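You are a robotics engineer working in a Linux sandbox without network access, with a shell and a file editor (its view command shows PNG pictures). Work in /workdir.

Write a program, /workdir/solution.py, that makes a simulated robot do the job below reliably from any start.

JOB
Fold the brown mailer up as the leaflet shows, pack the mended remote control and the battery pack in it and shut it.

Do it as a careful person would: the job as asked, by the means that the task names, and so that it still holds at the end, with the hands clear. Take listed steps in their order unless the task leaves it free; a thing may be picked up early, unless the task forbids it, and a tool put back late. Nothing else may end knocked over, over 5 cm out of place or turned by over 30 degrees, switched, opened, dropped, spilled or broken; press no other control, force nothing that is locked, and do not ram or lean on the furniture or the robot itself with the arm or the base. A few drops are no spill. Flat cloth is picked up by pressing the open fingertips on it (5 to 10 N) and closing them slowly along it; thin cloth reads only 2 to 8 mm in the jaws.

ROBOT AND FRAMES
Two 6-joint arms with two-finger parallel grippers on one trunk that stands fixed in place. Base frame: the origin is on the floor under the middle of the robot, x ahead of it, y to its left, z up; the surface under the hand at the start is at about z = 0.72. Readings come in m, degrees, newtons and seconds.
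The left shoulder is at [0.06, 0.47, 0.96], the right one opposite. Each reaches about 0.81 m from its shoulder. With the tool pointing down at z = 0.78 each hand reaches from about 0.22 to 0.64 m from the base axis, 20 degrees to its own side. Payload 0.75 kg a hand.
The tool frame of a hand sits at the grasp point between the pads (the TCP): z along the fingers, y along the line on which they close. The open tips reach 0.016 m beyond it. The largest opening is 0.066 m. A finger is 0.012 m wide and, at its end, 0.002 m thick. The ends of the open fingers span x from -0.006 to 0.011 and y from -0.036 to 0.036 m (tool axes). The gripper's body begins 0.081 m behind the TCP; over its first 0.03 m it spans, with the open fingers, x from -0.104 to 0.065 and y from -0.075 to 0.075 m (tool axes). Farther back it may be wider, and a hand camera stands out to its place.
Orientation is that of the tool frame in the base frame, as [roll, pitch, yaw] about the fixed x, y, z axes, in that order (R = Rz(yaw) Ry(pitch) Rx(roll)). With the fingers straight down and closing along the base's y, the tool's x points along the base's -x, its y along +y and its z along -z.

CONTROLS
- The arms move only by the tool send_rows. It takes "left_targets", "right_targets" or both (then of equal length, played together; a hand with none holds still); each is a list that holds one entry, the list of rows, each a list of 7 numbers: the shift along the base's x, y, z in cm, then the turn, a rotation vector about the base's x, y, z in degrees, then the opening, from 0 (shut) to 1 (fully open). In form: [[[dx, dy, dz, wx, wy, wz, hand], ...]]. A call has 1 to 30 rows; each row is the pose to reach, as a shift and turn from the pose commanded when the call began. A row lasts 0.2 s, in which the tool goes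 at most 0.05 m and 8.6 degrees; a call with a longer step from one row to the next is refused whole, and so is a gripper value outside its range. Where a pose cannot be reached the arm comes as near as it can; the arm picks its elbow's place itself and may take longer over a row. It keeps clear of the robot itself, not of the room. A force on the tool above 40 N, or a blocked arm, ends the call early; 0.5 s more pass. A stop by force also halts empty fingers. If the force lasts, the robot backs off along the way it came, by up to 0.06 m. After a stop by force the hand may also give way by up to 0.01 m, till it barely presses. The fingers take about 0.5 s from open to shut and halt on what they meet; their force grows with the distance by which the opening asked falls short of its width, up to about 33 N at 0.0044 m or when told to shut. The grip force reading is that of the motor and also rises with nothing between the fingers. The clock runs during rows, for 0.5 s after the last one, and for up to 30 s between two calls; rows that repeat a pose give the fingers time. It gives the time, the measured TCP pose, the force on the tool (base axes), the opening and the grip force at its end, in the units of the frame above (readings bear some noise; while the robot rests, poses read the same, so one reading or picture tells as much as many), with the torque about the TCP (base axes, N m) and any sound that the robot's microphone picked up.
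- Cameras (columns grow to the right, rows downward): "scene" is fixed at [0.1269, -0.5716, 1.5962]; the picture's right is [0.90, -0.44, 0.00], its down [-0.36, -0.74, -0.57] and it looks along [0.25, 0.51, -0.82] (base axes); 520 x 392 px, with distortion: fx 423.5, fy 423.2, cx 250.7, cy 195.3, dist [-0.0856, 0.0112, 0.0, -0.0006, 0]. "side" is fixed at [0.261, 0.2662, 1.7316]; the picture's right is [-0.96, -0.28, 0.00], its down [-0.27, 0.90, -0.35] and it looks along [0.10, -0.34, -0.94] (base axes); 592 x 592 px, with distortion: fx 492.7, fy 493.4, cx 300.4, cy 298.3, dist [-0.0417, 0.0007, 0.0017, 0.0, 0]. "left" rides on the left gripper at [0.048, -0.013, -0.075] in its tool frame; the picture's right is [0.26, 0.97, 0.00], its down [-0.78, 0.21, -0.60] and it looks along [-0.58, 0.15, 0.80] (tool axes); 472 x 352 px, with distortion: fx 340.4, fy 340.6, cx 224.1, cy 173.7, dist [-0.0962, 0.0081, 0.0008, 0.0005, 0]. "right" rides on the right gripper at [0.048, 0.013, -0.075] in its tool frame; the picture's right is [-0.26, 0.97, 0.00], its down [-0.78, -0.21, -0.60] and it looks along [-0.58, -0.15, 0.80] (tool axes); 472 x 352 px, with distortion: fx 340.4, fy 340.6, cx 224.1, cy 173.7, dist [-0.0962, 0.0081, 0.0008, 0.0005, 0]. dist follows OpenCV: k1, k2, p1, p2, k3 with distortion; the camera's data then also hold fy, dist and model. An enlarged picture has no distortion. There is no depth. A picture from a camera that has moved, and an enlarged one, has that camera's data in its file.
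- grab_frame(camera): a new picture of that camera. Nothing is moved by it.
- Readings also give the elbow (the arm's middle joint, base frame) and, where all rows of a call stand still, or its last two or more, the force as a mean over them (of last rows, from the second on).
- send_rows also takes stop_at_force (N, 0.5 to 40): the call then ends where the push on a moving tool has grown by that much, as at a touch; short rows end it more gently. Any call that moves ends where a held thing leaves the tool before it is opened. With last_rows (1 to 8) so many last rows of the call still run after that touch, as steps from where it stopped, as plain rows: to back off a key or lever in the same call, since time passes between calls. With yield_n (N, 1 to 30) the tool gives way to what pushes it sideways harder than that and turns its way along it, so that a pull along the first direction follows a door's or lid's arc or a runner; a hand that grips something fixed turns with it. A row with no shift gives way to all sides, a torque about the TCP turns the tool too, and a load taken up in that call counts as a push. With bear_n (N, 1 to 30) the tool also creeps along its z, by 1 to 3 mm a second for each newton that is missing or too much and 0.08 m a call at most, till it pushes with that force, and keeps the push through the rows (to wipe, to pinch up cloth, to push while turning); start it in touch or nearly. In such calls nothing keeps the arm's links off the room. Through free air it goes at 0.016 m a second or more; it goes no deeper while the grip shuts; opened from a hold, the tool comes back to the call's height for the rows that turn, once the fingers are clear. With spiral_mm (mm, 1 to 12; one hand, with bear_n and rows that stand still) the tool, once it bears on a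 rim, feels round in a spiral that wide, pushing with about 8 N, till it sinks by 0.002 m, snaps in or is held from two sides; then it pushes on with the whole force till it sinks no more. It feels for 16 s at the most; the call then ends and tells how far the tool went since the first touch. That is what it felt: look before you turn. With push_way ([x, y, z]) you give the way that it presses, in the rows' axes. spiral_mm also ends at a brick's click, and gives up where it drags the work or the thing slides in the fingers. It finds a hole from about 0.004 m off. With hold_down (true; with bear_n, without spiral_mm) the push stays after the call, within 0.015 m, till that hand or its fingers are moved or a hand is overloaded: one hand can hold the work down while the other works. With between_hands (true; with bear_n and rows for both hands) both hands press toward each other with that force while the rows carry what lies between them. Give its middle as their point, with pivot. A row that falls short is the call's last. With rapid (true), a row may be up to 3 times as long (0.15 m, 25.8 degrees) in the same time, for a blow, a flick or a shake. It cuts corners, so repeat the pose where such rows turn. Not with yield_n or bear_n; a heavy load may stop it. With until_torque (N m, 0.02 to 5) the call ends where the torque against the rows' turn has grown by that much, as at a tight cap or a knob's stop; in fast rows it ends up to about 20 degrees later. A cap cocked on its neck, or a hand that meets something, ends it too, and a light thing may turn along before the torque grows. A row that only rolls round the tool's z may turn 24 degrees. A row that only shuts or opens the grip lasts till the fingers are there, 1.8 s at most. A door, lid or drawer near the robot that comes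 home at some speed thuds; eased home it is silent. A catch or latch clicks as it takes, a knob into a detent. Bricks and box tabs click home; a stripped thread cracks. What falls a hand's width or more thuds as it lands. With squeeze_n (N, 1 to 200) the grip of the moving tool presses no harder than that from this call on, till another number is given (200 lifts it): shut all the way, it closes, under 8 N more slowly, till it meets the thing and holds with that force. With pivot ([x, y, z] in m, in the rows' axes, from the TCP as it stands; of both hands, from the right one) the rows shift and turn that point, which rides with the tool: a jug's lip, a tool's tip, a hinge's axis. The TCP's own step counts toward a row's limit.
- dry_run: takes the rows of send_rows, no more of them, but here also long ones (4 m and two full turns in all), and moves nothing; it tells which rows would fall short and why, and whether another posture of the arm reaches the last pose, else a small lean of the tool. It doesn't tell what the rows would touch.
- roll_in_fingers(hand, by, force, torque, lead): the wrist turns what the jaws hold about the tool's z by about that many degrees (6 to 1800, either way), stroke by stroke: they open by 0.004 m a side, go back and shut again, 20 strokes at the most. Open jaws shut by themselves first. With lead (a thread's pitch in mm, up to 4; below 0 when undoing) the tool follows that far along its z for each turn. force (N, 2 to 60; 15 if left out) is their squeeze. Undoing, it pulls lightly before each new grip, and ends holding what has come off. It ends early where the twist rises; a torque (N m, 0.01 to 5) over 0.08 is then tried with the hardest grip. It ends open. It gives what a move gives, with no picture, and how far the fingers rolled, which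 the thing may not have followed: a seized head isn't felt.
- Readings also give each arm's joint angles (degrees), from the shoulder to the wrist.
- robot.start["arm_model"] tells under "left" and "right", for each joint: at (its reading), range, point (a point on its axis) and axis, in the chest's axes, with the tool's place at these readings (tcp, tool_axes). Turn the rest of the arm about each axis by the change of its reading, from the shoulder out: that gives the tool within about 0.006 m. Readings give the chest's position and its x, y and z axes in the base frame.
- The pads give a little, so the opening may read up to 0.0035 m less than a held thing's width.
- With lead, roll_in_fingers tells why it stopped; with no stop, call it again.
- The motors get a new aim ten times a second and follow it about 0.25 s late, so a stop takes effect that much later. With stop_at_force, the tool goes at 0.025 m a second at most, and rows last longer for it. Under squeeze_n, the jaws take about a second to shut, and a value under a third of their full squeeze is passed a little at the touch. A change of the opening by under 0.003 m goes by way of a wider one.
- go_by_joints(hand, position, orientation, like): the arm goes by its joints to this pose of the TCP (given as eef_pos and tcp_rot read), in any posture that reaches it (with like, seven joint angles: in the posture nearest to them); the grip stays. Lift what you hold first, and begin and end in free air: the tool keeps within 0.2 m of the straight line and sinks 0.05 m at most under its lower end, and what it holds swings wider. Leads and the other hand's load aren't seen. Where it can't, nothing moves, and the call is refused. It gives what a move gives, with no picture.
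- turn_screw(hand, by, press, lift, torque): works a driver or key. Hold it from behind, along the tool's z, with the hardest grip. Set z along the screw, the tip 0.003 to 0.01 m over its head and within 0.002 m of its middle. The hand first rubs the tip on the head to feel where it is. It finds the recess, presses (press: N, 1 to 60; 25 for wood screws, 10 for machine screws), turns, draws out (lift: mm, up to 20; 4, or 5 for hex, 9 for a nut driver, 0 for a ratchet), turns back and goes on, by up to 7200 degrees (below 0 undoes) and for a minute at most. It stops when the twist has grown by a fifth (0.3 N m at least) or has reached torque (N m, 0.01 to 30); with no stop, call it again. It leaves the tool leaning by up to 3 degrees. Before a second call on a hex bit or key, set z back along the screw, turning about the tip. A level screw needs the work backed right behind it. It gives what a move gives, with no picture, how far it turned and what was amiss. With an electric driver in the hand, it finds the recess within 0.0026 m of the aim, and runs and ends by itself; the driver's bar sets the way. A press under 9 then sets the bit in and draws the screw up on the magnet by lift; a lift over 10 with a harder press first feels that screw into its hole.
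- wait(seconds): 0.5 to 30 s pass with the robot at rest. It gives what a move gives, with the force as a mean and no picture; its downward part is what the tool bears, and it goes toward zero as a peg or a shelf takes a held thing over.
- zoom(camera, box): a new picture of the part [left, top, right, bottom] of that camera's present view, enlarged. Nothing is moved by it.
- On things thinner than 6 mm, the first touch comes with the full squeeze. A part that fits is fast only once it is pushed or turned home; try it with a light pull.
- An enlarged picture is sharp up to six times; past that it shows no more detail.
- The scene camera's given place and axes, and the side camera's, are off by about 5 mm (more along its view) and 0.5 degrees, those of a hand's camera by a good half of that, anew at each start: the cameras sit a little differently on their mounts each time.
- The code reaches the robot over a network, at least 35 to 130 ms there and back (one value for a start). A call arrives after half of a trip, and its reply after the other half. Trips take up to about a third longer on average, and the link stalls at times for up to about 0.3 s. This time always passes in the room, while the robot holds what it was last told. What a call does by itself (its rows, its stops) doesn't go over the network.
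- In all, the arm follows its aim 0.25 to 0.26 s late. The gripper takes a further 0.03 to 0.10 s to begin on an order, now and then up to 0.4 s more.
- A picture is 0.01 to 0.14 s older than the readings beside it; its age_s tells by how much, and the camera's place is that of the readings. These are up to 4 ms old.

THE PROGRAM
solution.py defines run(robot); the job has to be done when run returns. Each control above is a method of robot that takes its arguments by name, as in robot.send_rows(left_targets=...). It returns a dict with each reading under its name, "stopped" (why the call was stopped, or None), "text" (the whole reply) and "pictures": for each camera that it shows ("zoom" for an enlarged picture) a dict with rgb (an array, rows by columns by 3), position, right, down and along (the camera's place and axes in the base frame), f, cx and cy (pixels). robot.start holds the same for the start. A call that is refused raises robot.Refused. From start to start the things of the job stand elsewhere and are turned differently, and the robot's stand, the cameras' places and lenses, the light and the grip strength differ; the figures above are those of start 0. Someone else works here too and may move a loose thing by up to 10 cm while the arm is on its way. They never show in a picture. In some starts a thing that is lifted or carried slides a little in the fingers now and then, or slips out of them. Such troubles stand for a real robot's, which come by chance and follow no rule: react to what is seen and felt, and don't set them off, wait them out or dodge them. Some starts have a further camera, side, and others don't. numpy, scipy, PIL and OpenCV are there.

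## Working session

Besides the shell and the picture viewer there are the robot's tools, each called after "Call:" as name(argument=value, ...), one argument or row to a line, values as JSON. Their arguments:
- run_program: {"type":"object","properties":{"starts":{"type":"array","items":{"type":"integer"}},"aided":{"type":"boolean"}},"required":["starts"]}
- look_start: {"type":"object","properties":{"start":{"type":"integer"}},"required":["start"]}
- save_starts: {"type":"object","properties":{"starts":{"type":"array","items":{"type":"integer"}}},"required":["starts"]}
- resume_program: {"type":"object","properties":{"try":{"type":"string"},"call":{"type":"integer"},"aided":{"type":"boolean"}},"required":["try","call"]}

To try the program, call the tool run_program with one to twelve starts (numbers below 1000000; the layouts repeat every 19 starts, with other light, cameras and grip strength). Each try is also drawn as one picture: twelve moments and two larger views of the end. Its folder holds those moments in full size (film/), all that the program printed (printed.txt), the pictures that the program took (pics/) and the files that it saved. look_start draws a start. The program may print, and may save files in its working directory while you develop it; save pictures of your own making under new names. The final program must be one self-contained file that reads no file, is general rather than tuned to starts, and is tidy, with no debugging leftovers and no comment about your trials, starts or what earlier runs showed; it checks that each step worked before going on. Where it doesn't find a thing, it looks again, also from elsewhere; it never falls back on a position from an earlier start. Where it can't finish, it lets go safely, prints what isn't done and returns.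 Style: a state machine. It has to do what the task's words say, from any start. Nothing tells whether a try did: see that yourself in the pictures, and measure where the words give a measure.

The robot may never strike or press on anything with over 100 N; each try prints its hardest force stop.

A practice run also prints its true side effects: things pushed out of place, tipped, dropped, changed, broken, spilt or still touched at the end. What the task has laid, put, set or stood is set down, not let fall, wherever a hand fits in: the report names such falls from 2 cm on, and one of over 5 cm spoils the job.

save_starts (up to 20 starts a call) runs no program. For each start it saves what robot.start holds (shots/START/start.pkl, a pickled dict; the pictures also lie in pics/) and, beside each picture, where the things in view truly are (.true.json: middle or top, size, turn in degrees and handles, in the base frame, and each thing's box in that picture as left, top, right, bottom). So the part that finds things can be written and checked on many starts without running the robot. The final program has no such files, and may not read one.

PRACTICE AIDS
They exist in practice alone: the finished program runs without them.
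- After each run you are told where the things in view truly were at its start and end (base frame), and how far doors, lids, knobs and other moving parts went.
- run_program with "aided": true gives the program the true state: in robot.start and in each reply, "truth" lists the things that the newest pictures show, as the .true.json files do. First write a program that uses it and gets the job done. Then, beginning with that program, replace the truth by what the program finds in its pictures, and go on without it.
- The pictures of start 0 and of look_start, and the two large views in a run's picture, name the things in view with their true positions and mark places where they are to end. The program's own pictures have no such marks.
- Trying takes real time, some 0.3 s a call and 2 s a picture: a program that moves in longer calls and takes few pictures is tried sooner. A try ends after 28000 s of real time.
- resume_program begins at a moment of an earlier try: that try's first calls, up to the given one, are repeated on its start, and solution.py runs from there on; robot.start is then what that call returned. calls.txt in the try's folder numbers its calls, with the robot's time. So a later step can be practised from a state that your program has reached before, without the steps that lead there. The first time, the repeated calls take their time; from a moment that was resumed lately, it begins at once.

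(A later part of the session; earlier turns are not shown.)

```bash
cd /workdir; ls runs | tail -12; wc -l src/*.py; for k in 3 5 9; do echo "=== $k"; tail -40 runs/080_start$k/log.txt; done
```

```text
078_start1
078_start2
078_start4
079_start0
080_start10
080_start15
080_start3
080_start5
080_start6
080_start7
080_start8
080_start9
  372 src/a_base.py
  166 src/b_model.py
  226 src/c_move.py
  315 src/d_see.py
  422 src/e_hands.py
  206 src/f_job.py
    4 src/z_run.py
 1711 total
=== 3
   STOP stopped in row 21 (left hand): the held thing left the tool; the commanded 
   TEXT heard: click, click
look24 741s [386.7   2.2 -90.1] Lbe=90 Lo=90 Lt=81 Li=98 | err [-0.6  0.4  0.1] Rfe=-4 Lbe=-5 q0.99 
-- m23 pack (call 288)
item25 remote 0.95 [ 321.5 -329.6  -20.8] z 0.728 err [-1.5 -1.4  0.8] 16 [103.7  95.3 -81.7]
item26 remote 0.95 [ 321.5 -329.6  -20.8] z 0.728 err [-3.5  0.6  0.3] 16 [102.2  94.6 -73.2]
item27 pre-grasp 0.78 [ 318.  -329.   -19.5] [ 61.3  78.1 -60.9]
     put:1440 r miss [-0.6 -0.1 -0.3] F [ 3.9 -4.3  2.5] op 41.3 box [ 3.5  0.1 -0. ] Lbe=90
     put:1442 r miss [ 1.5  1.2 -0.1] F [-2.9  2.5 -1.3] op 48.2 box [ 0.8 -0.6 -0.2] front=87 lid=3
look28 780s [386.8   2.1 -90.1] front=87 | err [-1.3  0.7 -0.1] Rfe=-4 Lbe=-5 q0.95 
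item29 remote 0.47 [375.2   1.6 -89.8] z 0.731 err [-1.2  0.4 -1.2] 16 [103.4  47.  -99.9]
item30 batter -0.26 [ 448.5 -333.1  -87.8] z 0.728 err [-13.5  -0.9   1.8] 34 [106.3 -25.9 -99.9]
pack: the right arm cannot reach there
look31 791s [386.8   2.1 -90.1]  | err [-1.2  0.6 -0.1]  q0.95 
item32 batter 0.00 [ 448.5 -333.1  -87.8] z 0.728 err [0.5 0.1 1.3] 16 [ 14.2  62.8 -99.8]
item33 batter -0.32 [ 448.5 -333.1  -87.8] z 0.728 err [-17.5  -0.9   0.8] 34 [106.7 -32.4 -99.9]
pack: the right arm cannot reach there
look34 821s [386.8   2.1 -90.1]  | err [-1.2  0.8 -0.2] Rw=-4 q0.95 
item35 batter 0.00 [ 448.5 -333.1  -87.8] z 0.728 err [ 1.5  0.1 -0.2] 16 [ 16.3  61.8 -99.8]
item36 batter -0.26 [ 448.5 -333.1  -87.8] z 0.728 err [-18.5   0.1   0.8] 34 [106.4 -26.  -99.8]
pack: the right arm cannot reach there
look37 850s [386.8   2.1 -90.1]  | err [-1.1  0.5 -0.2] Rw=-4 q0.95 
item38 batter 0.00 [ 448.5 -333.1  -87.8] z 0.728 err [0.5 1.1 1.8] 16 [ 16.7  58.1 -99.6]
item39 batter -0.33 [ 448.5 -333.1  -87.8] z 0.728 err [-15.5   0.1  -2.2] 34 [106.8 -32.7 -99.9]
pack: the right arm cannot reach there
look40 879s [386.8   2.1 -90.1]  | err [-1.2  0.5 -0.2] Rw=-4 q0.95 
item41 batter 0.00 [ 448.5 -333.1  -87.8] z 0.728 err [ 1.5  2.1 -4.2] 16 [ 18.1  49.6 -99.9]
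item42 batter -0.27 [ 448.5 -333.1  -87.8] z 0.728 err [-17.5   0.1  -2.2] 34 [107.3 -27.1 -99.8]
pack: the right arm cannot reach there
look43 909s [386.8   2.1 -90.1]  | err [-1.3  0.6 -0.2]  q0.95 
item44 batter 0.00 [ 448.5 -333.1  -87.8] z 0.728 err [-1.5  0.1 -2.2] 16 [ 15.2  66.5 -99.8]
item45 batter -0.17 [ 448.5 -333.1  -87.8] z 0.728 err [-14.5   1.1  -2.2] 34 [107.3 -16.6 -99.9]
pack: the right arm cannot reach there
look46 934s [386.8   2.1 -90.1]  | err [-1.4  0.5 -0.2]  q0.95 
item47 batter 0.00 [ 448.5 -333.1  -87.8] z 0.728 err [ 0.5  1.1 -9.7] 16 [ 16.7  58.6 -98.7]
item48 batter -0.48 [ 448.5 -333.1  -87.8] z 0.728 err [-16.5  -3.9 -10.2] 34 [107.5 -48.2 -99.7]
pack: the right arm cannot reach there
look49 960s [386.8   2.1 -90.1]  | err [-1.   0.6 -0.1]  q0.94 
item50 batter 0.00 [ 448.5 -333.1  -87.8] z 0.728 err [ 0.5  1.1 -0.2] 16 [ 16.3  56.5 -99.9]
Not done: could not pack the battery pack; the steps from 'pack' on are left.
=== 5
look24 665s [381.5  -0.5 -90.1] Lfe=85 Lo=47 | err [0.3 0.4 0.1] Rfe=-4 q0.82 
   TEXT heard: click, click
look25 698s [382.9  -2.  -90.4] Lfe=90 Lbe=90 Lo=90 Lt=80 Li=99 | err [-0.   0.6 -0. ] Rfe=-4 Lfe=-7 Lbe=-4 q0.98 
-- m23 pack (call 287)
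item26 remote 0.97 [ 333.9 -365.6    4.9] z 0.728 err [-0.9 -1.4  0.6] 16 [103.9  97.  -76.9]
item27 remote 0.97 [ 333.9 -365.6    4.9] z 0.728 err [-4.9 -1.4  0.6] 16 [102.4  96.9 -71.1]
item28 pre-grasp 0.76 [ 331.  -367.     7.5] [ 70.   75.6 -61.8]
     put:1440 r miss [ 0.5 -0.3  2.1] F [ 4.6 -3.   1. ] op 41.1 box [ 0.2 -0.6  0. ] Lfe=90
     put:1442 r miss [-0.4  0.4  4.5] F [-3.8  2.9 -0.8] op 48.0 box [-2.3 -0.9  0.1] 
look29 734s [380.8  -2.2 -90.4]  | err [-0.7  1.1 -0. ] Rfe=-4 Lfe=-7 Lbe=-4 q0.97 
item30 remote 0.46 [370.4  -4.6 268.9] z 0.731 err [ 1.6  1.6 -1.9] 16 [104.   45.5 -99.9]
item31 batter 0.09 [ 477.9 -387.8  -97.1] z 0.728 err [-0.9 -0.2  0.6] 16 [104.5   9.1 -99.9]
pack: the right arm cannot reach there
look32 745s [380.8  -2.2 -90.4]  | err [-0.6  1.2 -0.1]  q0.97 
item33 batter 0.00 [ 477.9 -387.8  -97.1] z 0.728 err [2.1 1.8 0.1] 16 [  8.8  70.4 -99.6]
item34 batter 0.14 [ 477.9 -387.8  -97.1] z 0.728 err [-1.9  0.8 -2.4] 16 [104.3  14.2 -99.9]
pack: the right arm cannot reach there
look35 772s [380.8  -2.2 -90.4]  | err [-0.9  1.  -0.1]  q0.97 
item36 batter 0.00 [ 477.9 -387.8  -97.1] z 0.728 err [ 2.1  1.8 -5.9] 16 [  9.3  61.5 -99.6]
item37 batter 0.19 [ 477.9 -387.8  -97.1] z 0.728 err [-0.9  0.8 -2.9] 16 [104.2  18.5 -99.9]
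pack: the right arm cannot reach there
look38 798s [380.8  -2.2 -90.4]  | err [-0.7  0.9 -0.1]  q0.97 
item39 batter 0.00 [ 477.9 -387.8  -97.1] z 0.728 err [1.1 1.8 5.1] 16 [  8.8  71.5 -99.6]
item40 batter 0.10 [ 477.9 -387.8  -97.1] z 0.728 err [-0.9  0.8  0.1] 16 [104.7  10.1 -99.9]
pack: the right arm cannot reach there
look41 825s [380.8  -2.2 -90.4]  | err [-0.6  1.  -0.1]  q0.97 
item42 batter 0.00 [ 477.9 -387.8  -97.1] z 0.728 err [2.1 3.8 4.1] 16 [  9.   68.3 -99.6]
item43 batter 0.11 [ 477.9 -387.8  -97.1] z 0.728 err [-1.9  0.8 -0.4] 16 [104.4  10.8 -99.9]
pack: the right arm cannot reach there
look44 850s [380.8  -2.2 -90.4]  | err [-0.7  1.  -0.1]  q0.97 
item45 batter 0.00 [ 477.9 -387.8  -97.1] z 0.728 err [ 2.1  3.8 -6.4] 16 [  9.4  59.8 -99.6]
item46 batter 0.08 [ 477.9 -387.8  -97.1] z 0.728 err [-1.9  2.8 -0.9] 16 [104.5   7.7 -99.9]
pack: the right arm cannot reach there
look47 880s [380.8  -2.2 -90.4]  | err [-0.4  0.8 -0. ]  q0.96 
item48 batter 0.00 [ 477.9 -387.8  -97.1] z 0.728 err [2.1 1.8 4.1] 16 [  8.8  67.8 -99.6]
item49 batter 0.13 [ 477.9 -387.8  -97.1] z 0.728 err [-1.9 -0.2 -0.9] 16 [104.4  12.8 -99.7]
pack: the right arm cannot reach there
look50 910s [380.8  -2.2 -90.4]  | err [-0.6  0.9 -0.1]  q0.97 
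item51 batter 0.00 [ 477.9 -387.8  -97.1] z 0.728 err [0.1 3.8 0.1] 16 [  9.   65.3 -99.6]
Not done: could not pack the battery pack; the steps from 'pack' on are left.
=== 9
look26 722s [382.5   1.5 -92. ]  | err [-2.   0.7  0.2] Lbe=-7 q0.73 
   TEXT heard: click, click
look27 783s [383.7   0.1 -92.4] Lbe=90 Lo=90 Lt=80 Li=99 | err [-0.2 -0.1  0.1] Lbe=-14 q0.94 
-- m23 pack (call 307)
item28 remote 0.97 [ 302.6 -316.1  -31.3] z 0.728 err [-0.6  0.1  1.3] 16 [103.7  96.7 -66.8]
item29 remote 0.97 [ 302.6 -316.1  -31.3] z 0.728 err [-3.6  0.1  2.3] 16 [102.4  96.6 -68.2]
item30 pre-grasp 0.82 [ 303. -316.  -31.] [ 66.7  81.9 -56.7]
     put:1440 r miss [ 2.4  0.6 -0.9] F [ 3.3 -1.7  2. ] op 41.3 box [ 1.6 -0.9  0.8] Lbe=90
     put:1442 r miss [0.6 1.  0.8] F [-3.   2.9 -0.6] op 48.4 box [-1.6 -1.3  0.5] lid=-1
look31 819s [381.7  -1.4 -91.8]  | err [-0.2  0.3  0.3] Lbe=-14 q0.94 
item32 remote 0.38 [372.1  -5.4 266.7] z 0.731 err [-1.1  1.4 -1.7] 16 [103.8  38.1 -99.9]
item33 batter 0.14 [ 489.6 -319.  -109.3] z 0.728 err [-0.6  1.  -0.7] 16 [104.2  14.4 -99.9]
pack: the right arm cannot reach there
look34 829s [381.7  -1.4 -91.8]  | err [-0.3  0.2  0.3]  q0.96 
item35 batter 0.00 [ 489.6 -319.  -109.3] z 0.728 err [ 0.4  0.  -0.7] 16 [ 27.2  54.4 -99.9]
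item36 batter 0.15 [ 489.6 -319.  -109.3] z 0.728 err [ 0.4  1.  -0.7] 16 [104.7  14.6 -99.9]
pack: the right arm cannot reach there
look37 859s [381.7  -1.4 -91.8]  | err [-0.2  0.2  0.4]  q0.95 
item38 batter 0.00 [ 489.6 -319.  -109.3] z 0.728 err [-0.6 -2.  -2.2] 16 [ 24.4  59.4 -98. ]
item39 batter 0.05 [ 489.6 -319.  -109.3] z 0.728 err [ 1.4  3.  -1.2] 16 [104.3   4.8 -99.9]
pack: the right arm cannot reach there
look40 888s [381.7  -1.4 -91.8]  | err [-0.   0.3  0.3]  q0.95 
item41 batter 0.00 [ 489.6 -319.  -109.3] z 0.728 err [1.4 1.  8.3] 16 [ 25.8  47.4 -99.2]
item42 batter 0.01 [ 489.6 -319.  -109.3] z 0.728 err [2.4 1.  4.8] 16 [103.3   1.4 -99.2]
pack: the right arm cannot reach there
look43 914s [381.7  -1.4 -91.8]  | err [-0.4  0.3  0.4]  q0.95 
item44 batter 0.00 [ 489.6 -319.  -109.3] z 0.728 err [ 0.4  1.  12.3] 16 [ 29.4  47.  -98.5]
item45 batter 0.06 [ 489.6 -319.  -109.3] z 0.728 err [0.4 1.  1.3] 16 [104.6   6.3 -99.9]
pack: the right arm cannot reach there
look46 938s [381.7  -1.4 -91.8]  | err [-0.2  0.3  0.3] Rw=-4 q0.95 
item47 batter 0.00 [ 489.6 -319.  -109.3] z 0.728 err [ 0.4  1.  11.3] 16 [ 28.7  44.5 -99.4]
item48 batter 0.10 [ 489.6 -319.  -109.3] z 0.728 err [2.4 0.  7.3] 16 [104.8  10.1 -98.6]
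pack: the right arm cannot reach there
look49 965s [381.7  -1.4 -91.8]  | err [-0.   0.3  0.3]  q0.95 
item50 batter 0.00 [ 489.6 -319.  -109.3] z 0.728 err [1.4 0.  4.3] 16 [ 23.4  51.7 -99.9]
item51 batter 0.01 [ 489.6 -319.  -109.3] z 0.728 err [1.4 2.  8.3] 16 [104.5   1.1 -98.5]
pack: the right arm cannot reach there
look52 992s [381.7  -1.4 -91.8]  | err [-0.3  0.4  0.3]  q0.96 
item53 batter 0.00 [ 489.6 -319.  -109.3] z 0.728 err [ 0.4 -1.   0.3] 16 [ 24.   55.8 -99.9]
Not done: could not pack the battery pack; the steps from 'pack' on are left.
```

```bash
cd /workdir; cat src/e_hands.py
```

```text
# ---------------------------------------------------------------- what the hands do

BENCH = Place(350, 0, -90)
LOOKOUTS = {"left": (vec(240, -20, 290), stance(0, 88, 0)), "right": (vec(230, -80, 290), stance(-18, 86, 0))}
LOW_LOOKOUTS = {"left": (vec(240, 0, 110), stance(0, 66, 0)), "right": (vec(220, -60, 110), stance(-20, 66, 0))}
SURVEY = [((210, -90, 140), (50, 100, 90)), ((250, 90, 150), (-10, 20, -135)), ((140, -110, 220), (50, 20, 135)),
          ((230, -100, 220), (-20, 30, 90)), ((210, 20, 130), (30, 30, 45)), ((160, 80, 120), (-10, 110, -90)),
          ((130, -100, 220), (-40, 60, -90))]
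VANTAGES = [(430, -340), (430, -470), (430, -200), (300, -420), (400, -50)]


class Hands:
    """The moves that fold the mailer. Each leaves the hands free and notes the angles that it should have made."""

    def __init__(self, robot):
        self.robot, self.body = robot, Body(robot)
        self.left, self.right = self.arms = self.body.left, self.body.right
        self.play, self.go = self.body.play, self.body.go
        self.mailer = Mailer(*BENCH.state)
        self.last_seen, self.views = self.mailer.state.copy(), []

    def way(self, arm):
        return Stroke(arm, self.mailer)

    def other(self, arm):
        return self.left if arm is self.right else self.right

    def handier(self, point, axes):
        """The arm that takes this pose more easily."""
        return max(self.arms, key=lambda arm: arm.room(*self.way(arm).world(point, axes)))

    def picture(self, arm=None):
        """A new picture from a hand's camera, or from the scene camera."""
        camera = arm.name if arm else "scene"
        return View(self.robot.grab_frame(camera=camera)["pictures"][camera], arm)

    def stand_back(self, *arms, lookouts=LOOKOUTS):
        self.play(*[Stroke(arm, BENCH).fly(*lookouts[arm.name], 1).stay(2) for arm in arms])
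        for arm in arms:
            self.body.regain(arm)

    def look(self, *creases, arm=None, lookouts=LOOKOUTS):
        """See where the mailer is and how it is folded; the named creases may have changed much."""
        arms = [arm] if arm else self.arms
        self.stand_back(*arms, lookouts=lookouts)
        views = [self.picture(arm) for arm in arms]
        if not measure(self.mailer, views, creases, self.last_seen):
            views.append(self.picture())
            search(self.mailer, views, grid(range(250, 501, 40), range(-160, 161, 40)), range(-150, -20, 20))
            if not measure(self.mailer, views, NAMES[1:], self.last_seen):
                raise Trouble("the mailer is not seen clearly")
        self.last_seen, self.views = self.mailer.state.copy(), views[:2]

    def survey(self):
        """Find the flat blank, and calibrate both arms by pictures of it from many sides."""
        self.stand_back(*self.arms)
        scene = self.picture()
        search(self.mailer, [scene], grid(range(240, 441, 50), range(-150, 301, 50)), range(-180, 180, 20))
        views = [self.picture(arm) for arm in self.arms]
        for point, angles in SURVEY:
            self.play(*[Stroke(arm, BENCH).fly(vec(*point), stance(*angles)).stay(2) for arm in self.arms])
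            views += [self.picture(arm) for arm in self.arms]
        spread = np.r_[15, 15, 2, [0.01] * (len(NAMES) - 1)]
        fit(self.mailer, views, spread, (0.3, 0.001), (45, 35, 25, 15, 8, 4, 2, 2), self.arms)
        return views

    def hold(self, arm, point, axes, press, grip=0, meanwhile=()):
        """Press the mailer down with the fingertips."""
        point = point + heel(axes) + CARD * Z
        self.go(self.way(arm).fly(point + 80 * Z, axes, grip).move(point + 8 * Z), *meanwhile, within=0.003)
        self.play(self.way(arm).move(point, step=4).move(push=-press * Z))

    def hold_side(self, arm, meanwhile=()):
        self.hold(arm, vec(154, 0, 0), stance(0, 46, 0), 18, 1, meanwhile)

    def lifting(self, arm):
        return self.way(arm).ease().shift(0, 0, 6).shift(20, 0, 80)

    def clamp(self, arm, x, press):
        """Hold the tray by its front wall."""
        point = on_wall(-1, self.mailer["front"] + 2, x, 46, 0)
        self.go(self.way(arm).fly(point + vec(45, 0, 70), stance(0, 58, 0), 0.45).move(point))
        self.play(self.way(arm).move(grip=0).stay(2).move(push=-press * Z), squeeze_n=200)

    def unclamp(self, arm):
        self.play(self.way(arm).ease().shift(0, 0, 1, grip=0.5).stay(2).shift(25, 0, 60).shift(70, 0, 20))

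    def slide(self, goal):
        """Drag the mailer to a place and turn, with a fingertip on each side wall."""
        way = goal - self.mailer.state[:3]
        sledge = Place(*self.mailer.state[:3] + Z * way[2] / 2)
        point, axes = vec(128, 10, 4.5), stance(4, 60, 0)
        self.go(*[Stroke(arm, sledge).fly(point + 50 * Z, axes, 0).move(point + 8 * Z) for arm in self.arms],
                within=0.002)
        strokes = [Stroke(arm, sledge).move(point, step=4).move(push=-7 * Z).stay(2) for arm in self.arms]
        count = int(max(np.linalg.norm(way[:2]) / 10, abs(way[2]) / 3)) + 1
        for _ in range(count):
            sledge.state += way / count
            for stroke in strokes:
                stroke.move(point, axes, push=2.8 * unit(point - stroke.point) - 7 * Z)
            in_step(*strokes)
        self.play(*[stroke.stay(2).ease().shift(0, 0, 5).shift(40, 0, 60) for stroke in strokes])
        self.mailer.state[:3] = goal

    def tow(self, goal):
        """Draw the tray to a place and turn by its front wall."""
        point, axes = on_wall(-1, 88, 20, 46, 0), stance(0, 58, 0)
        arm = self.handier(point, axes)
        self.clamp(arm, 20, 1)
        stroke, way = self.way(arm), goal - self.mailer.state[:3]
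        point, count = stroke.point, int(max(np.linalg.norm(way[:2]) / 10, abs(way[2]) / 3)) + 1
        for _ in range(count):
            self.mailer.state[:3] += way / count
            stroke.move(point, axes)
        self.play(stroke.stay(2))
        self.body.settle(arm, within=0.002)
        self.unclamp(arm)

    def nip(self, arm, pinch, tilt, press=24, meanwhile=()):
        """Set a pinch on the card and close it; tell the width that it holds."""
        point, axes = pinch.pose(tilt, 0, 66)
        self.go(self.way(arm).fly(point + 40 * Z, axes, 1).move(point + 7 * Z), *meanwhile, within=0.0007)
        self.play(self.way(arm).move(point, step=4).move(push=-press * Z))
        self.play(self.way(arm).move(*pinch.pose(tilt, 0, 62), 60 / 66).stay()
                  .move(*pinch.pose(tilt, 0, 60), 45 / 66).stay(2), squeeze_n=14)
        return arm.opening * 1000

    def unnip(self, arm, pinch, tilt, angle, width):
        point, axes = pinch.pose(tilt, angle, width)
        across = axes[:, 1] * np.sign(axes[:, 1] @ pinch.across)
        stroke = self.way(arm).move(point - across * (33 - arm.opening * 500), axes, 1, -4 * Z).stay().ease()
        stroke.shift(*(10 * Z - 3 * pinch.across)).shift(*(50 * Z - 10 * pinch.across - 10 * X * pinch.askew))
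        self.play(stroke, squeeze_n=200)

    def pinch_up(self, arm, pinch, tilt, top, squeezes):
        """Break a crease of the flat card, so that a finger fits under the panel beyond it."""
        width = self.nip(arm, pinch, tilt)
        if width < 54:
            return self.unnip(arm, pinch, tilt, 0, width)
        for angles, squeeze in zip(((1.5, 3.5, 6, 9, 14, 20, 26), np.linspace(32, top, 4)), squeezes):
            stroke = self.way(arm)
            for angle in angles:
                stroke.move(*pinch.pose(tilt, angle, width), degrees=8)
            self.play(stroke, squeeze_n=squeeze)
        self.unnip(arm, pinch, tilt, top, width)

    def raise_back(self, tilt):
        """The left hand lifts the back a little; the right slips astride the flap and swings lid and back wall up."""
        left, right = self.arms
        point, axes, grip = lid_fork(5.5)
        ready = self.way(right).fly(point + vec(45, 0, 50), axes, grip).move(point + 34 * X)
        width = self.nip(left, BACK_PINCH, tilt, 22, [ready])
        lift = self.way(left)
        for angle in (2, 5, 8, 11):
            lift.move(*BACK_PINCH.pose(tilt, angle, width))
        under = self.way(right).stay(5).move(point, step=17)
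        self.play(lift, under.move(*lid_fork(9), degrees=10).move(*lid_fork(13), degrees=10), squeeze_n=13)
        self.unnip(left, BACK_PINCH, tilt, 11, width)
        self.hold(left, vec(-25, -20, -3), stance(10, 48, -90), 17)
        stroke = self.way(right)
        for angle in range(16, 107, 6):
            stroke.move(*lid_fork(angle), 1.5 * bending(angle, -10, 95) * wall_normal(1, angle), degrees=12)
        for angle in (94, 82, 72, 62, 54, 46):
            stroke.move(*lid_fork(angle), 1.2 * bending(angle, 46, 106) * wall_normal(1, angle), degrees=15)
        self.play(stroke.shift(50, 0, 0, grip=0.6).shift(40, -10, 10))
        self.play(self.lifting(left).shift(130, 0, 20))
        self.mailer["back"], self.mailer["lid"] = 37, 3

    def fold_front(self):
        """Fold the front wall far over and keep it there a while, so that it springs back to upright."""
        left, right = self.arms
        start = max(10, self.mailer["front"])

        def bend(stroke, angles, rest, full):
            for angle in angles:
                s, c = sincos(angle)
                stroke.move(*front_fork(angle), 5.5 * bending(angle, rest, full) * wall_normal(-1, angle)
                            + 3 * max(0, c) * vec(0, c, -s))
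            return stroke

        point, axes, grip = front_fork(start)
        point = np.maximum(point - 6 * Y, vec(-np.inf, -np.inf, 8))
        holder = stance(15, 58, 30)
        self.hold(left, vec(22, 0 if start < 40 else 28, 0), holder, 16, 0,
                  [self.way(right).fly(point + vec(60, 0, 60), axes, grip)])
        self.go(self.way(right).move(point), within=0.0015)
        stroke = self.way(right).move(*front_fork(start), 3 * Y)
        if start < 40:
            bend(stroke, np.linspace(start + 5, 100, 12), start, 45)
            self.play(bend(stroke, (85, 70, 55), 48, 100).move(front_fork(48)[0] - 4 * Y, push=0 * Z))
            aside = vec(18, 28, 5.5)
            self.play(self.way(left).ease().shift(0, 0, 8).move(aside + 8 * Z).stay()
                      .move(aside, step=4).move(push=-15 * Z))
            stroke, start = self.way(right), 48
        self.play(bend(stroke, np.linspace(start, 150, 13), start, 100).move(push=vec(0, 2.9, -9.6)).stay(2))
        self.body.wait(9)
        stroke = bend(self.way(right), np.linspace(144, 90, 6), 88, 150)
        self.play(stroke.shift(0, -10, 0, push=0 * Z).shift(20, 0, 50).shift(80, 0, 30))
        self.play(self.lifting(left).move(vec(156, 0, 120)))
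        self.mailer["front"] = 86

    def fold_back(self):
        """The right hand swings the lid far over; the left presses the back wall down for a while."""
        left, right = self.arms
        start = self.mailer["back"] + 0.6 * self.mailer["lid"]
        point, axes, _ = lid_fork(start)
        point = point - 4 * wall_normal(1, start)
        self.hold_side(left, [self.way(right).fly(vec(220, 100, 190), axes, 0.6)])
        self.go(self.way(right).move(point + 45 * X), within=0.0015)
        swing = self.way(right).move(point, step=15)
        for angle in np.linspace(start + 8, 140, 13):
            swing.move(*lid_fork(angle), 1.55 * bending(angle, start, 95) * wall_normal(1, angle), degrees=15)
        self.play(swing)
        self.play(self.way(left).ease().shift(0, 0, 6).shift(30, 20, 60, grip=0).move(vec(150, 75, 90), stance(28, 50, 0))
                  .move(on_wall(1, 128, 25, 48, 30)).move(on_wall(1, 128, 25, 48, 10)))
        press, swing = self.way(left), self.way(right)
        for angle in np.linspace(130, 145, 5):
            press.move(on_wall(1, angle, 25, 48, 5.5), push=2.1 * (wall_normal(1, angle) - 2 * Z))
            swing.move(*lid_fork(angle + 5), 0 * Z, degrees=15)
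            in_step(press, swing)
        self.play(press.move(push=vec(0, -0.5, -12.5)).stay(2), swing)
        self.body.wait(9)
        press = self.way(left).move(on_wall(1, 142, 25, 48, 6), push=-5 * Z).move(on_wall(1, 137, 25, 48, 12), push=0 * Z)
        self.play(press.move(on_wall(1, 130, 25, 48, 40)).move(vec(120, 110, 110)).shift(60, -10, 30),
                  self.way(right).stay().move(*lid_fork(146)).move(*lid_fork(140)))
        swing = self.way(right)
        for angle in np.linspace(132, 90, 6):
            swing.move(*lid_fork(angle), 1.3 * bending(angle, 88, 150) * wall_normal(1, angle), degrees=15)
        self.play(swing.shift(50, 0, 0, grip=0.8).shift(70, 0, 0))
        self.mailer["back"], self.mailer["lid"] = 86, 6

    def overbend(self, arm, touch, push, start, top):
        """Push a flap far round with shut fingers, keep it there, and let it come back to a right angle."""
        stroke = self.way(arm)
        for angle in np.linspace(start, top, int((top - start) / 8) + 2):
            stroke.move(*touch(angle), push(angle, start), degrees=15)
        self.play(stroke)
        self.body.wait(7)
        stroke = self.way(arm)
        for angle in np.linspace(top - 12, 76, 6):
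            stroke.move(*touch(angle), push(angle, 86), degrees=15)
        self.play(stroke.shift(35, 0, 15))

    def fold_ear(self, arm, end):
        ear = ("back ear" if end > 0 else "front ear", -arm.side)
        start = np.clip(self.mailer[ear] - 6, -20, 68)
        point, axes, _ = ear_touch(end, start - 10)
        self.go(self.way(arm).fly(point + vec(50, 5 * end, 45), axes, 0).move(point + vec(25, 0, 4)).move(point),
                within=0.002)
        self.overbend(arm, partial(ear_touch, end), partial(ear_push, end), start, 142)
        self.mailer[ear] = 86

    def right_front(self, arm):
        """Push the front wall just past upright, so that it rests nearer to it."""
        def astride(angle, width):
            s, c = sincos(angle)
            return on_wall(-1, angle, 25, 49, 1.5) + Y * (width / 2 - max(0, 12 * c / s)), stance(0, 58, 0), width / 66

        start = min(self.mailer["front"], 84)
        point, axes, grip = astride(start - 8, 44)
        self.go(self.way(arm).fly(point + vec(30, 0, 70), axes, grip).move(point), within=0.002)
        stroke = self.way(arm)
        for angle in np.linspace(start, 95, 6):
            stroke.move(*astride(angle, 30), 2 * Y)
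        self.play(stroke.stay(12).move(*astride(75, 36), 0 * Z).shift(25, 0, 60).move(vec(170, -10, 110)))
        self.mailer["front"] = 85

    def right_back(self, arm):
        """Push the back wall just past upright."""
        start = min(self.mailer["back"], 84)
        point, behind = on_wall(1, start - 6, 78, 42, 8), vec(200, 110, 75)
        self.go(self.way(arm).fly(behind, stance(26, 30, -80), 0).move(point + vec(50, 22, 15)).move(point),
                within=0.002)
        stroke = self.way(arm)
        for angle in np.linspace(start, 96, 4):
            stroke.move(on_wall(1, angle, 78, 42, 6), push=-2 * Y)
        self.play(stroke.stay(12).move(point, push=0 * Z).move(point + vec(50, 22, 15)).move(behind))
        self.mailer["back"] = 85

    def raise_side(self, arm):
        """Push a side wall up and over from beneath its rim."""
        x, z = SIDE_RAISE[0][:2]
        self.go(self.way(arm).fly(vec(x + 24, -6, z + 50), stance(-9, 52, 0), 0).move(vec(x + 14, -6, z + 1)))
        stroke = self.way(arm)
        for x, z, push_x, push_z in SIDE_RAISE:
            stroke.move(vec(x, -6, z), push=vec(push_x, 0, push_z), step=10)
        self.play(stroke)
        self.body.wait(4)
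        self.play(self.way(arm).move(vec(72, -6, 88), push=0 * Z).move(vec(110, -6, 96)).move(vec(175, -6, 100)))
        self.mailer["outer", -arm.side] = self.mailer["top", -arm.side] = 50

    def roll_side(self, arm):
        """Roll the inner wall over the ears and down between the jaws, and press its tabs home."""
        point, axes, *_ = side_roll(0)
        self.go(self.way(arm).fly(point + 40 * X, axes, 1))
        for first in (0, 5):
            stroke = self.way(arm)
            for stage in np.linspace(first, first + 5, 21):
                stroke.move(*side_roll(stage), step=14)
            self.play(stroke)
        self.play(self.way(arm).shift(0, 0, -0.5, grip=0).stay(3))
        self.play(self.way(arm).shift(0, 0, -1, push=-9 * Z).stay(4), squeeze_n=7)
        self.play(self.way(arm).shift(-4, 0, 2, grip=0.33, push=0 * Z).stay().shift(-4, 0, 55, grip=0.5).shift(50, 0, 30),
                  squeeze_n=200)
        for crease, angle in (("outer", 90), ("top", 81), ("inner", 98)):
            self.mailer[crease, -arm.side] = angle

    def press_side(self, arm):
        """Press on the top of a side wall whose tabs have not gone home."""
        self.hold(arm, vec(89, 0, 62), stance(0, 66, 0), 18, 0.6)
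        self.body.wait(1)
        self.play(self.lifting(arm))

    def find(self, item):
        """Look for an item from above, from one place after another."""
        for place in VANTAGES:
            self.play(Stroke(self.right, Place(*place, 180)).fly(vec(20, 0, 285), stance(0, 60, 180), 1).stay(2))
            if spot(item, [self.picture(self.right)]) > 0.7:
                return
        raise Trouble("the %s is not seen" % item.name)

    def pick(self, packing):
        """Look at an item closely and take it; tell whether it is in the hand."""
        arm, item, point = self.right, packing.item, packing.point

        def at_item():
            item.state[2] = packing.yaw + (item.state[2] - packing.yaw + 90) % 180 - 90
            return Stroke(arm, item)

        for _ in range(3):
            before = item.origin
            self.play(at_item().fly(16 * Z + packing.axes @ vec(65, 0, -135), packing.axes, 1).stay(2))
            if spot(item, [self.picture(arm)]) < 0.7:
                return False
            if np.linalg.norm(item.origin - before) < 0.015:
                break
        self.go(at_item().move(point + (item.size[2] + 10) * Z, packing.axes))
        views, expected = [self.picture(arm)], item.state.copy()
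        climb(item, views, (0, 1, 2), (4, 2))
        still_there = item.showing(views, 0.2) > 0.6 and np.abs(item.state - expected).max() < 9
        item.state = expected
        if still_there:
            self.play(at_item().move(point, step=5).stay(), stop_at_force=12)
            self.play(at_item().move(grip=0).stay(2), squeeze_n=20)
            if abs(arm.opening * 1000 + 1 - item.size[packing.across]) < 4:
                return True
        self.play(at_item().shift(0, 0, 1, grip=1).stay(2).shift(0, 0, 100), squeeze_n=200)
        return False

    def put(self, packing):
        """Carry what the right hand holds into the tray, low all the way, and set it down."""
        arm, width = self.right, self.right.opening * 1000
        point, axes, above = packing.point + packing.goal + 3.5 * Z, packing.axes, packing.above
        self.body.carrying = True
        beside = self.way(arm).shift(0, 0, 30, step=12).fly(vec(245, -30, 40), axes).move(vec(190, -30, 88))
        self.go(beside.move(point + above + vec(0, -8, 10)).move(point + above))
        if abs(arm.opening * 1000 - width) > 4:
            raise Slip("the %s has left the hand" % packing.item.name)
        self.play(self.way(arm).move(point + 0.15 * above, step=10).move(point, step=3).move(push=-2 * Z))
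        self.body.carrying = False
        self.play(self.way(arm).shift(0, 0, 0.5, grip=min(1, (width + 7) / 66), push=0 * Z).stay(2)
                  .move(point + above, step=12).shift(0, -15, 30).move(vec(170, -40, 150)), squeeze_n=200)

    def fold_flap(self, arm):
        """Take the tuck flap between the fingers and roll it over."""
        back, start = self.mailer["back"] + 0.65 * self.mailer["lid"], self.mailer["flap"]
        point, axes, grip = flap_fork(back, start, 0, 44)
        self.go(self.way(arm).fly(point + 90 * X, axes, grip).move(point))
        stroke = self.way(arm).move(*flap_fork(back, start, 8, 10)).move(*flap_fork(back, start, 24, 10), degrees=8)
        for angle in np.linspace(start + 8, 114, 14):
            stroke.move(*flap_fork(back, angle, 26, 10), degrees=9)
        self.play(stroke.stay(8))
        stroke = self.way(arm)
        for angle, lead, width in ((112, 22, 16), (100, 14, 22), (85, 7, 26), (70, 0, 30), (58, 0, 34)):
            stroke.move(*flap_fork(back, angle, lead, width), degrees=12)
        self.play(stroke.shift(70, 0, 0).shift(50, -10, 0))
        self.mailer["flap"] = 58

    def fold_wing(self, arm):
        wing = ("wing", -arm.side)
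        start = np.clip(self.mailer[wing] - 5, -40, 66)
        touch = partial(wing_touch, self.mailer["back"], self.mailer["lid"])
        point, axes, _ = touch(start - 12)
        self.go(self.way(arm).fly(point + vec(65, 12, 10), axes, 0).move(point), within=0.002)
        self.overbend(arm, touch, wing_push, start, 146)
        self.play(self.way(arm).move(vec(210, 0, 160)))
        self.mailer[wing] = 86

    def shut_lid(self):
        """Bring the lid down with one finger while the other curls the flap in behind the front wall."""
        arm = self.handier(*lid_span(88, 70, 110)[:2])
        back, start, flap = (self.mailer[crease] for crease in ("back", "lid", "flap"))
        point, axes, _ = lid_span(back, start, flap)
        point = point - 12 * wall_normal(1, back + start + flap / 2)
        self.go(self.way(arm).fly(point + vec(130, 12, 10), axes, 1).move(point), within=0.0015)
        stroke, curled = self.way(arm), max(36, start + 3)
        for share in np.linspace(0, 1, 16):
            lid, curl = start + (curled - start) * share, np.interp(share, [0.2, 1], [flap, 116])
            stroke.move(*lid_span(np.interp(share, [0, 0.3], [back, 88]), lid, curl), lid_push(lid), degrees=8)
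        self.play(stroke)
        stroke = self.way(arm)
        for lid in np.linspace(curled, 70, 11):
            stroke.move(*lid_span(88, lid, np.interp(lid, [58, 70], [116, 110])), lid_push(lid), degrees=8)
        self.play(stroke)
        stroke = self.way(arm).move(*lid_span(88, 72, 0, 212))
        for lid in np.linspace(75, 91, 4):
            stroke.move(*lid_span(89, lid, 0, 205), -np.interp(lid, [72, 90], [4, 9]) * Z)
        self.play(stroke.stay(2).move(push=-12 * Z).stay(2))
        self.body.wait(8)
        self.play(self.way(arm).ease().shift(10, -8, 25).shift(80, 0, 60))
        for crease in ("back", "lid", "flap", ("wing", 1), ("wing", -1)):
            self.mailer[crease] = 90

    def let_go(self):
        """Loosen both hands and draw them back the way the fingers point."""
        for arm in self.arms:
            way = Way(arm).to(push=np.zeros(3)).by(0.001 * Z, grip=min(1, arm.opening / FULL_OPENING + 0.25)).stay(2)
            if way.tip[2] < TABLE + 0.27:
                way.by(-0.06 * way.R[:, 2]).by(vec(0, 0.04 * arm.side, 0.04))
            self.play(way, squeeze_n=200)
```

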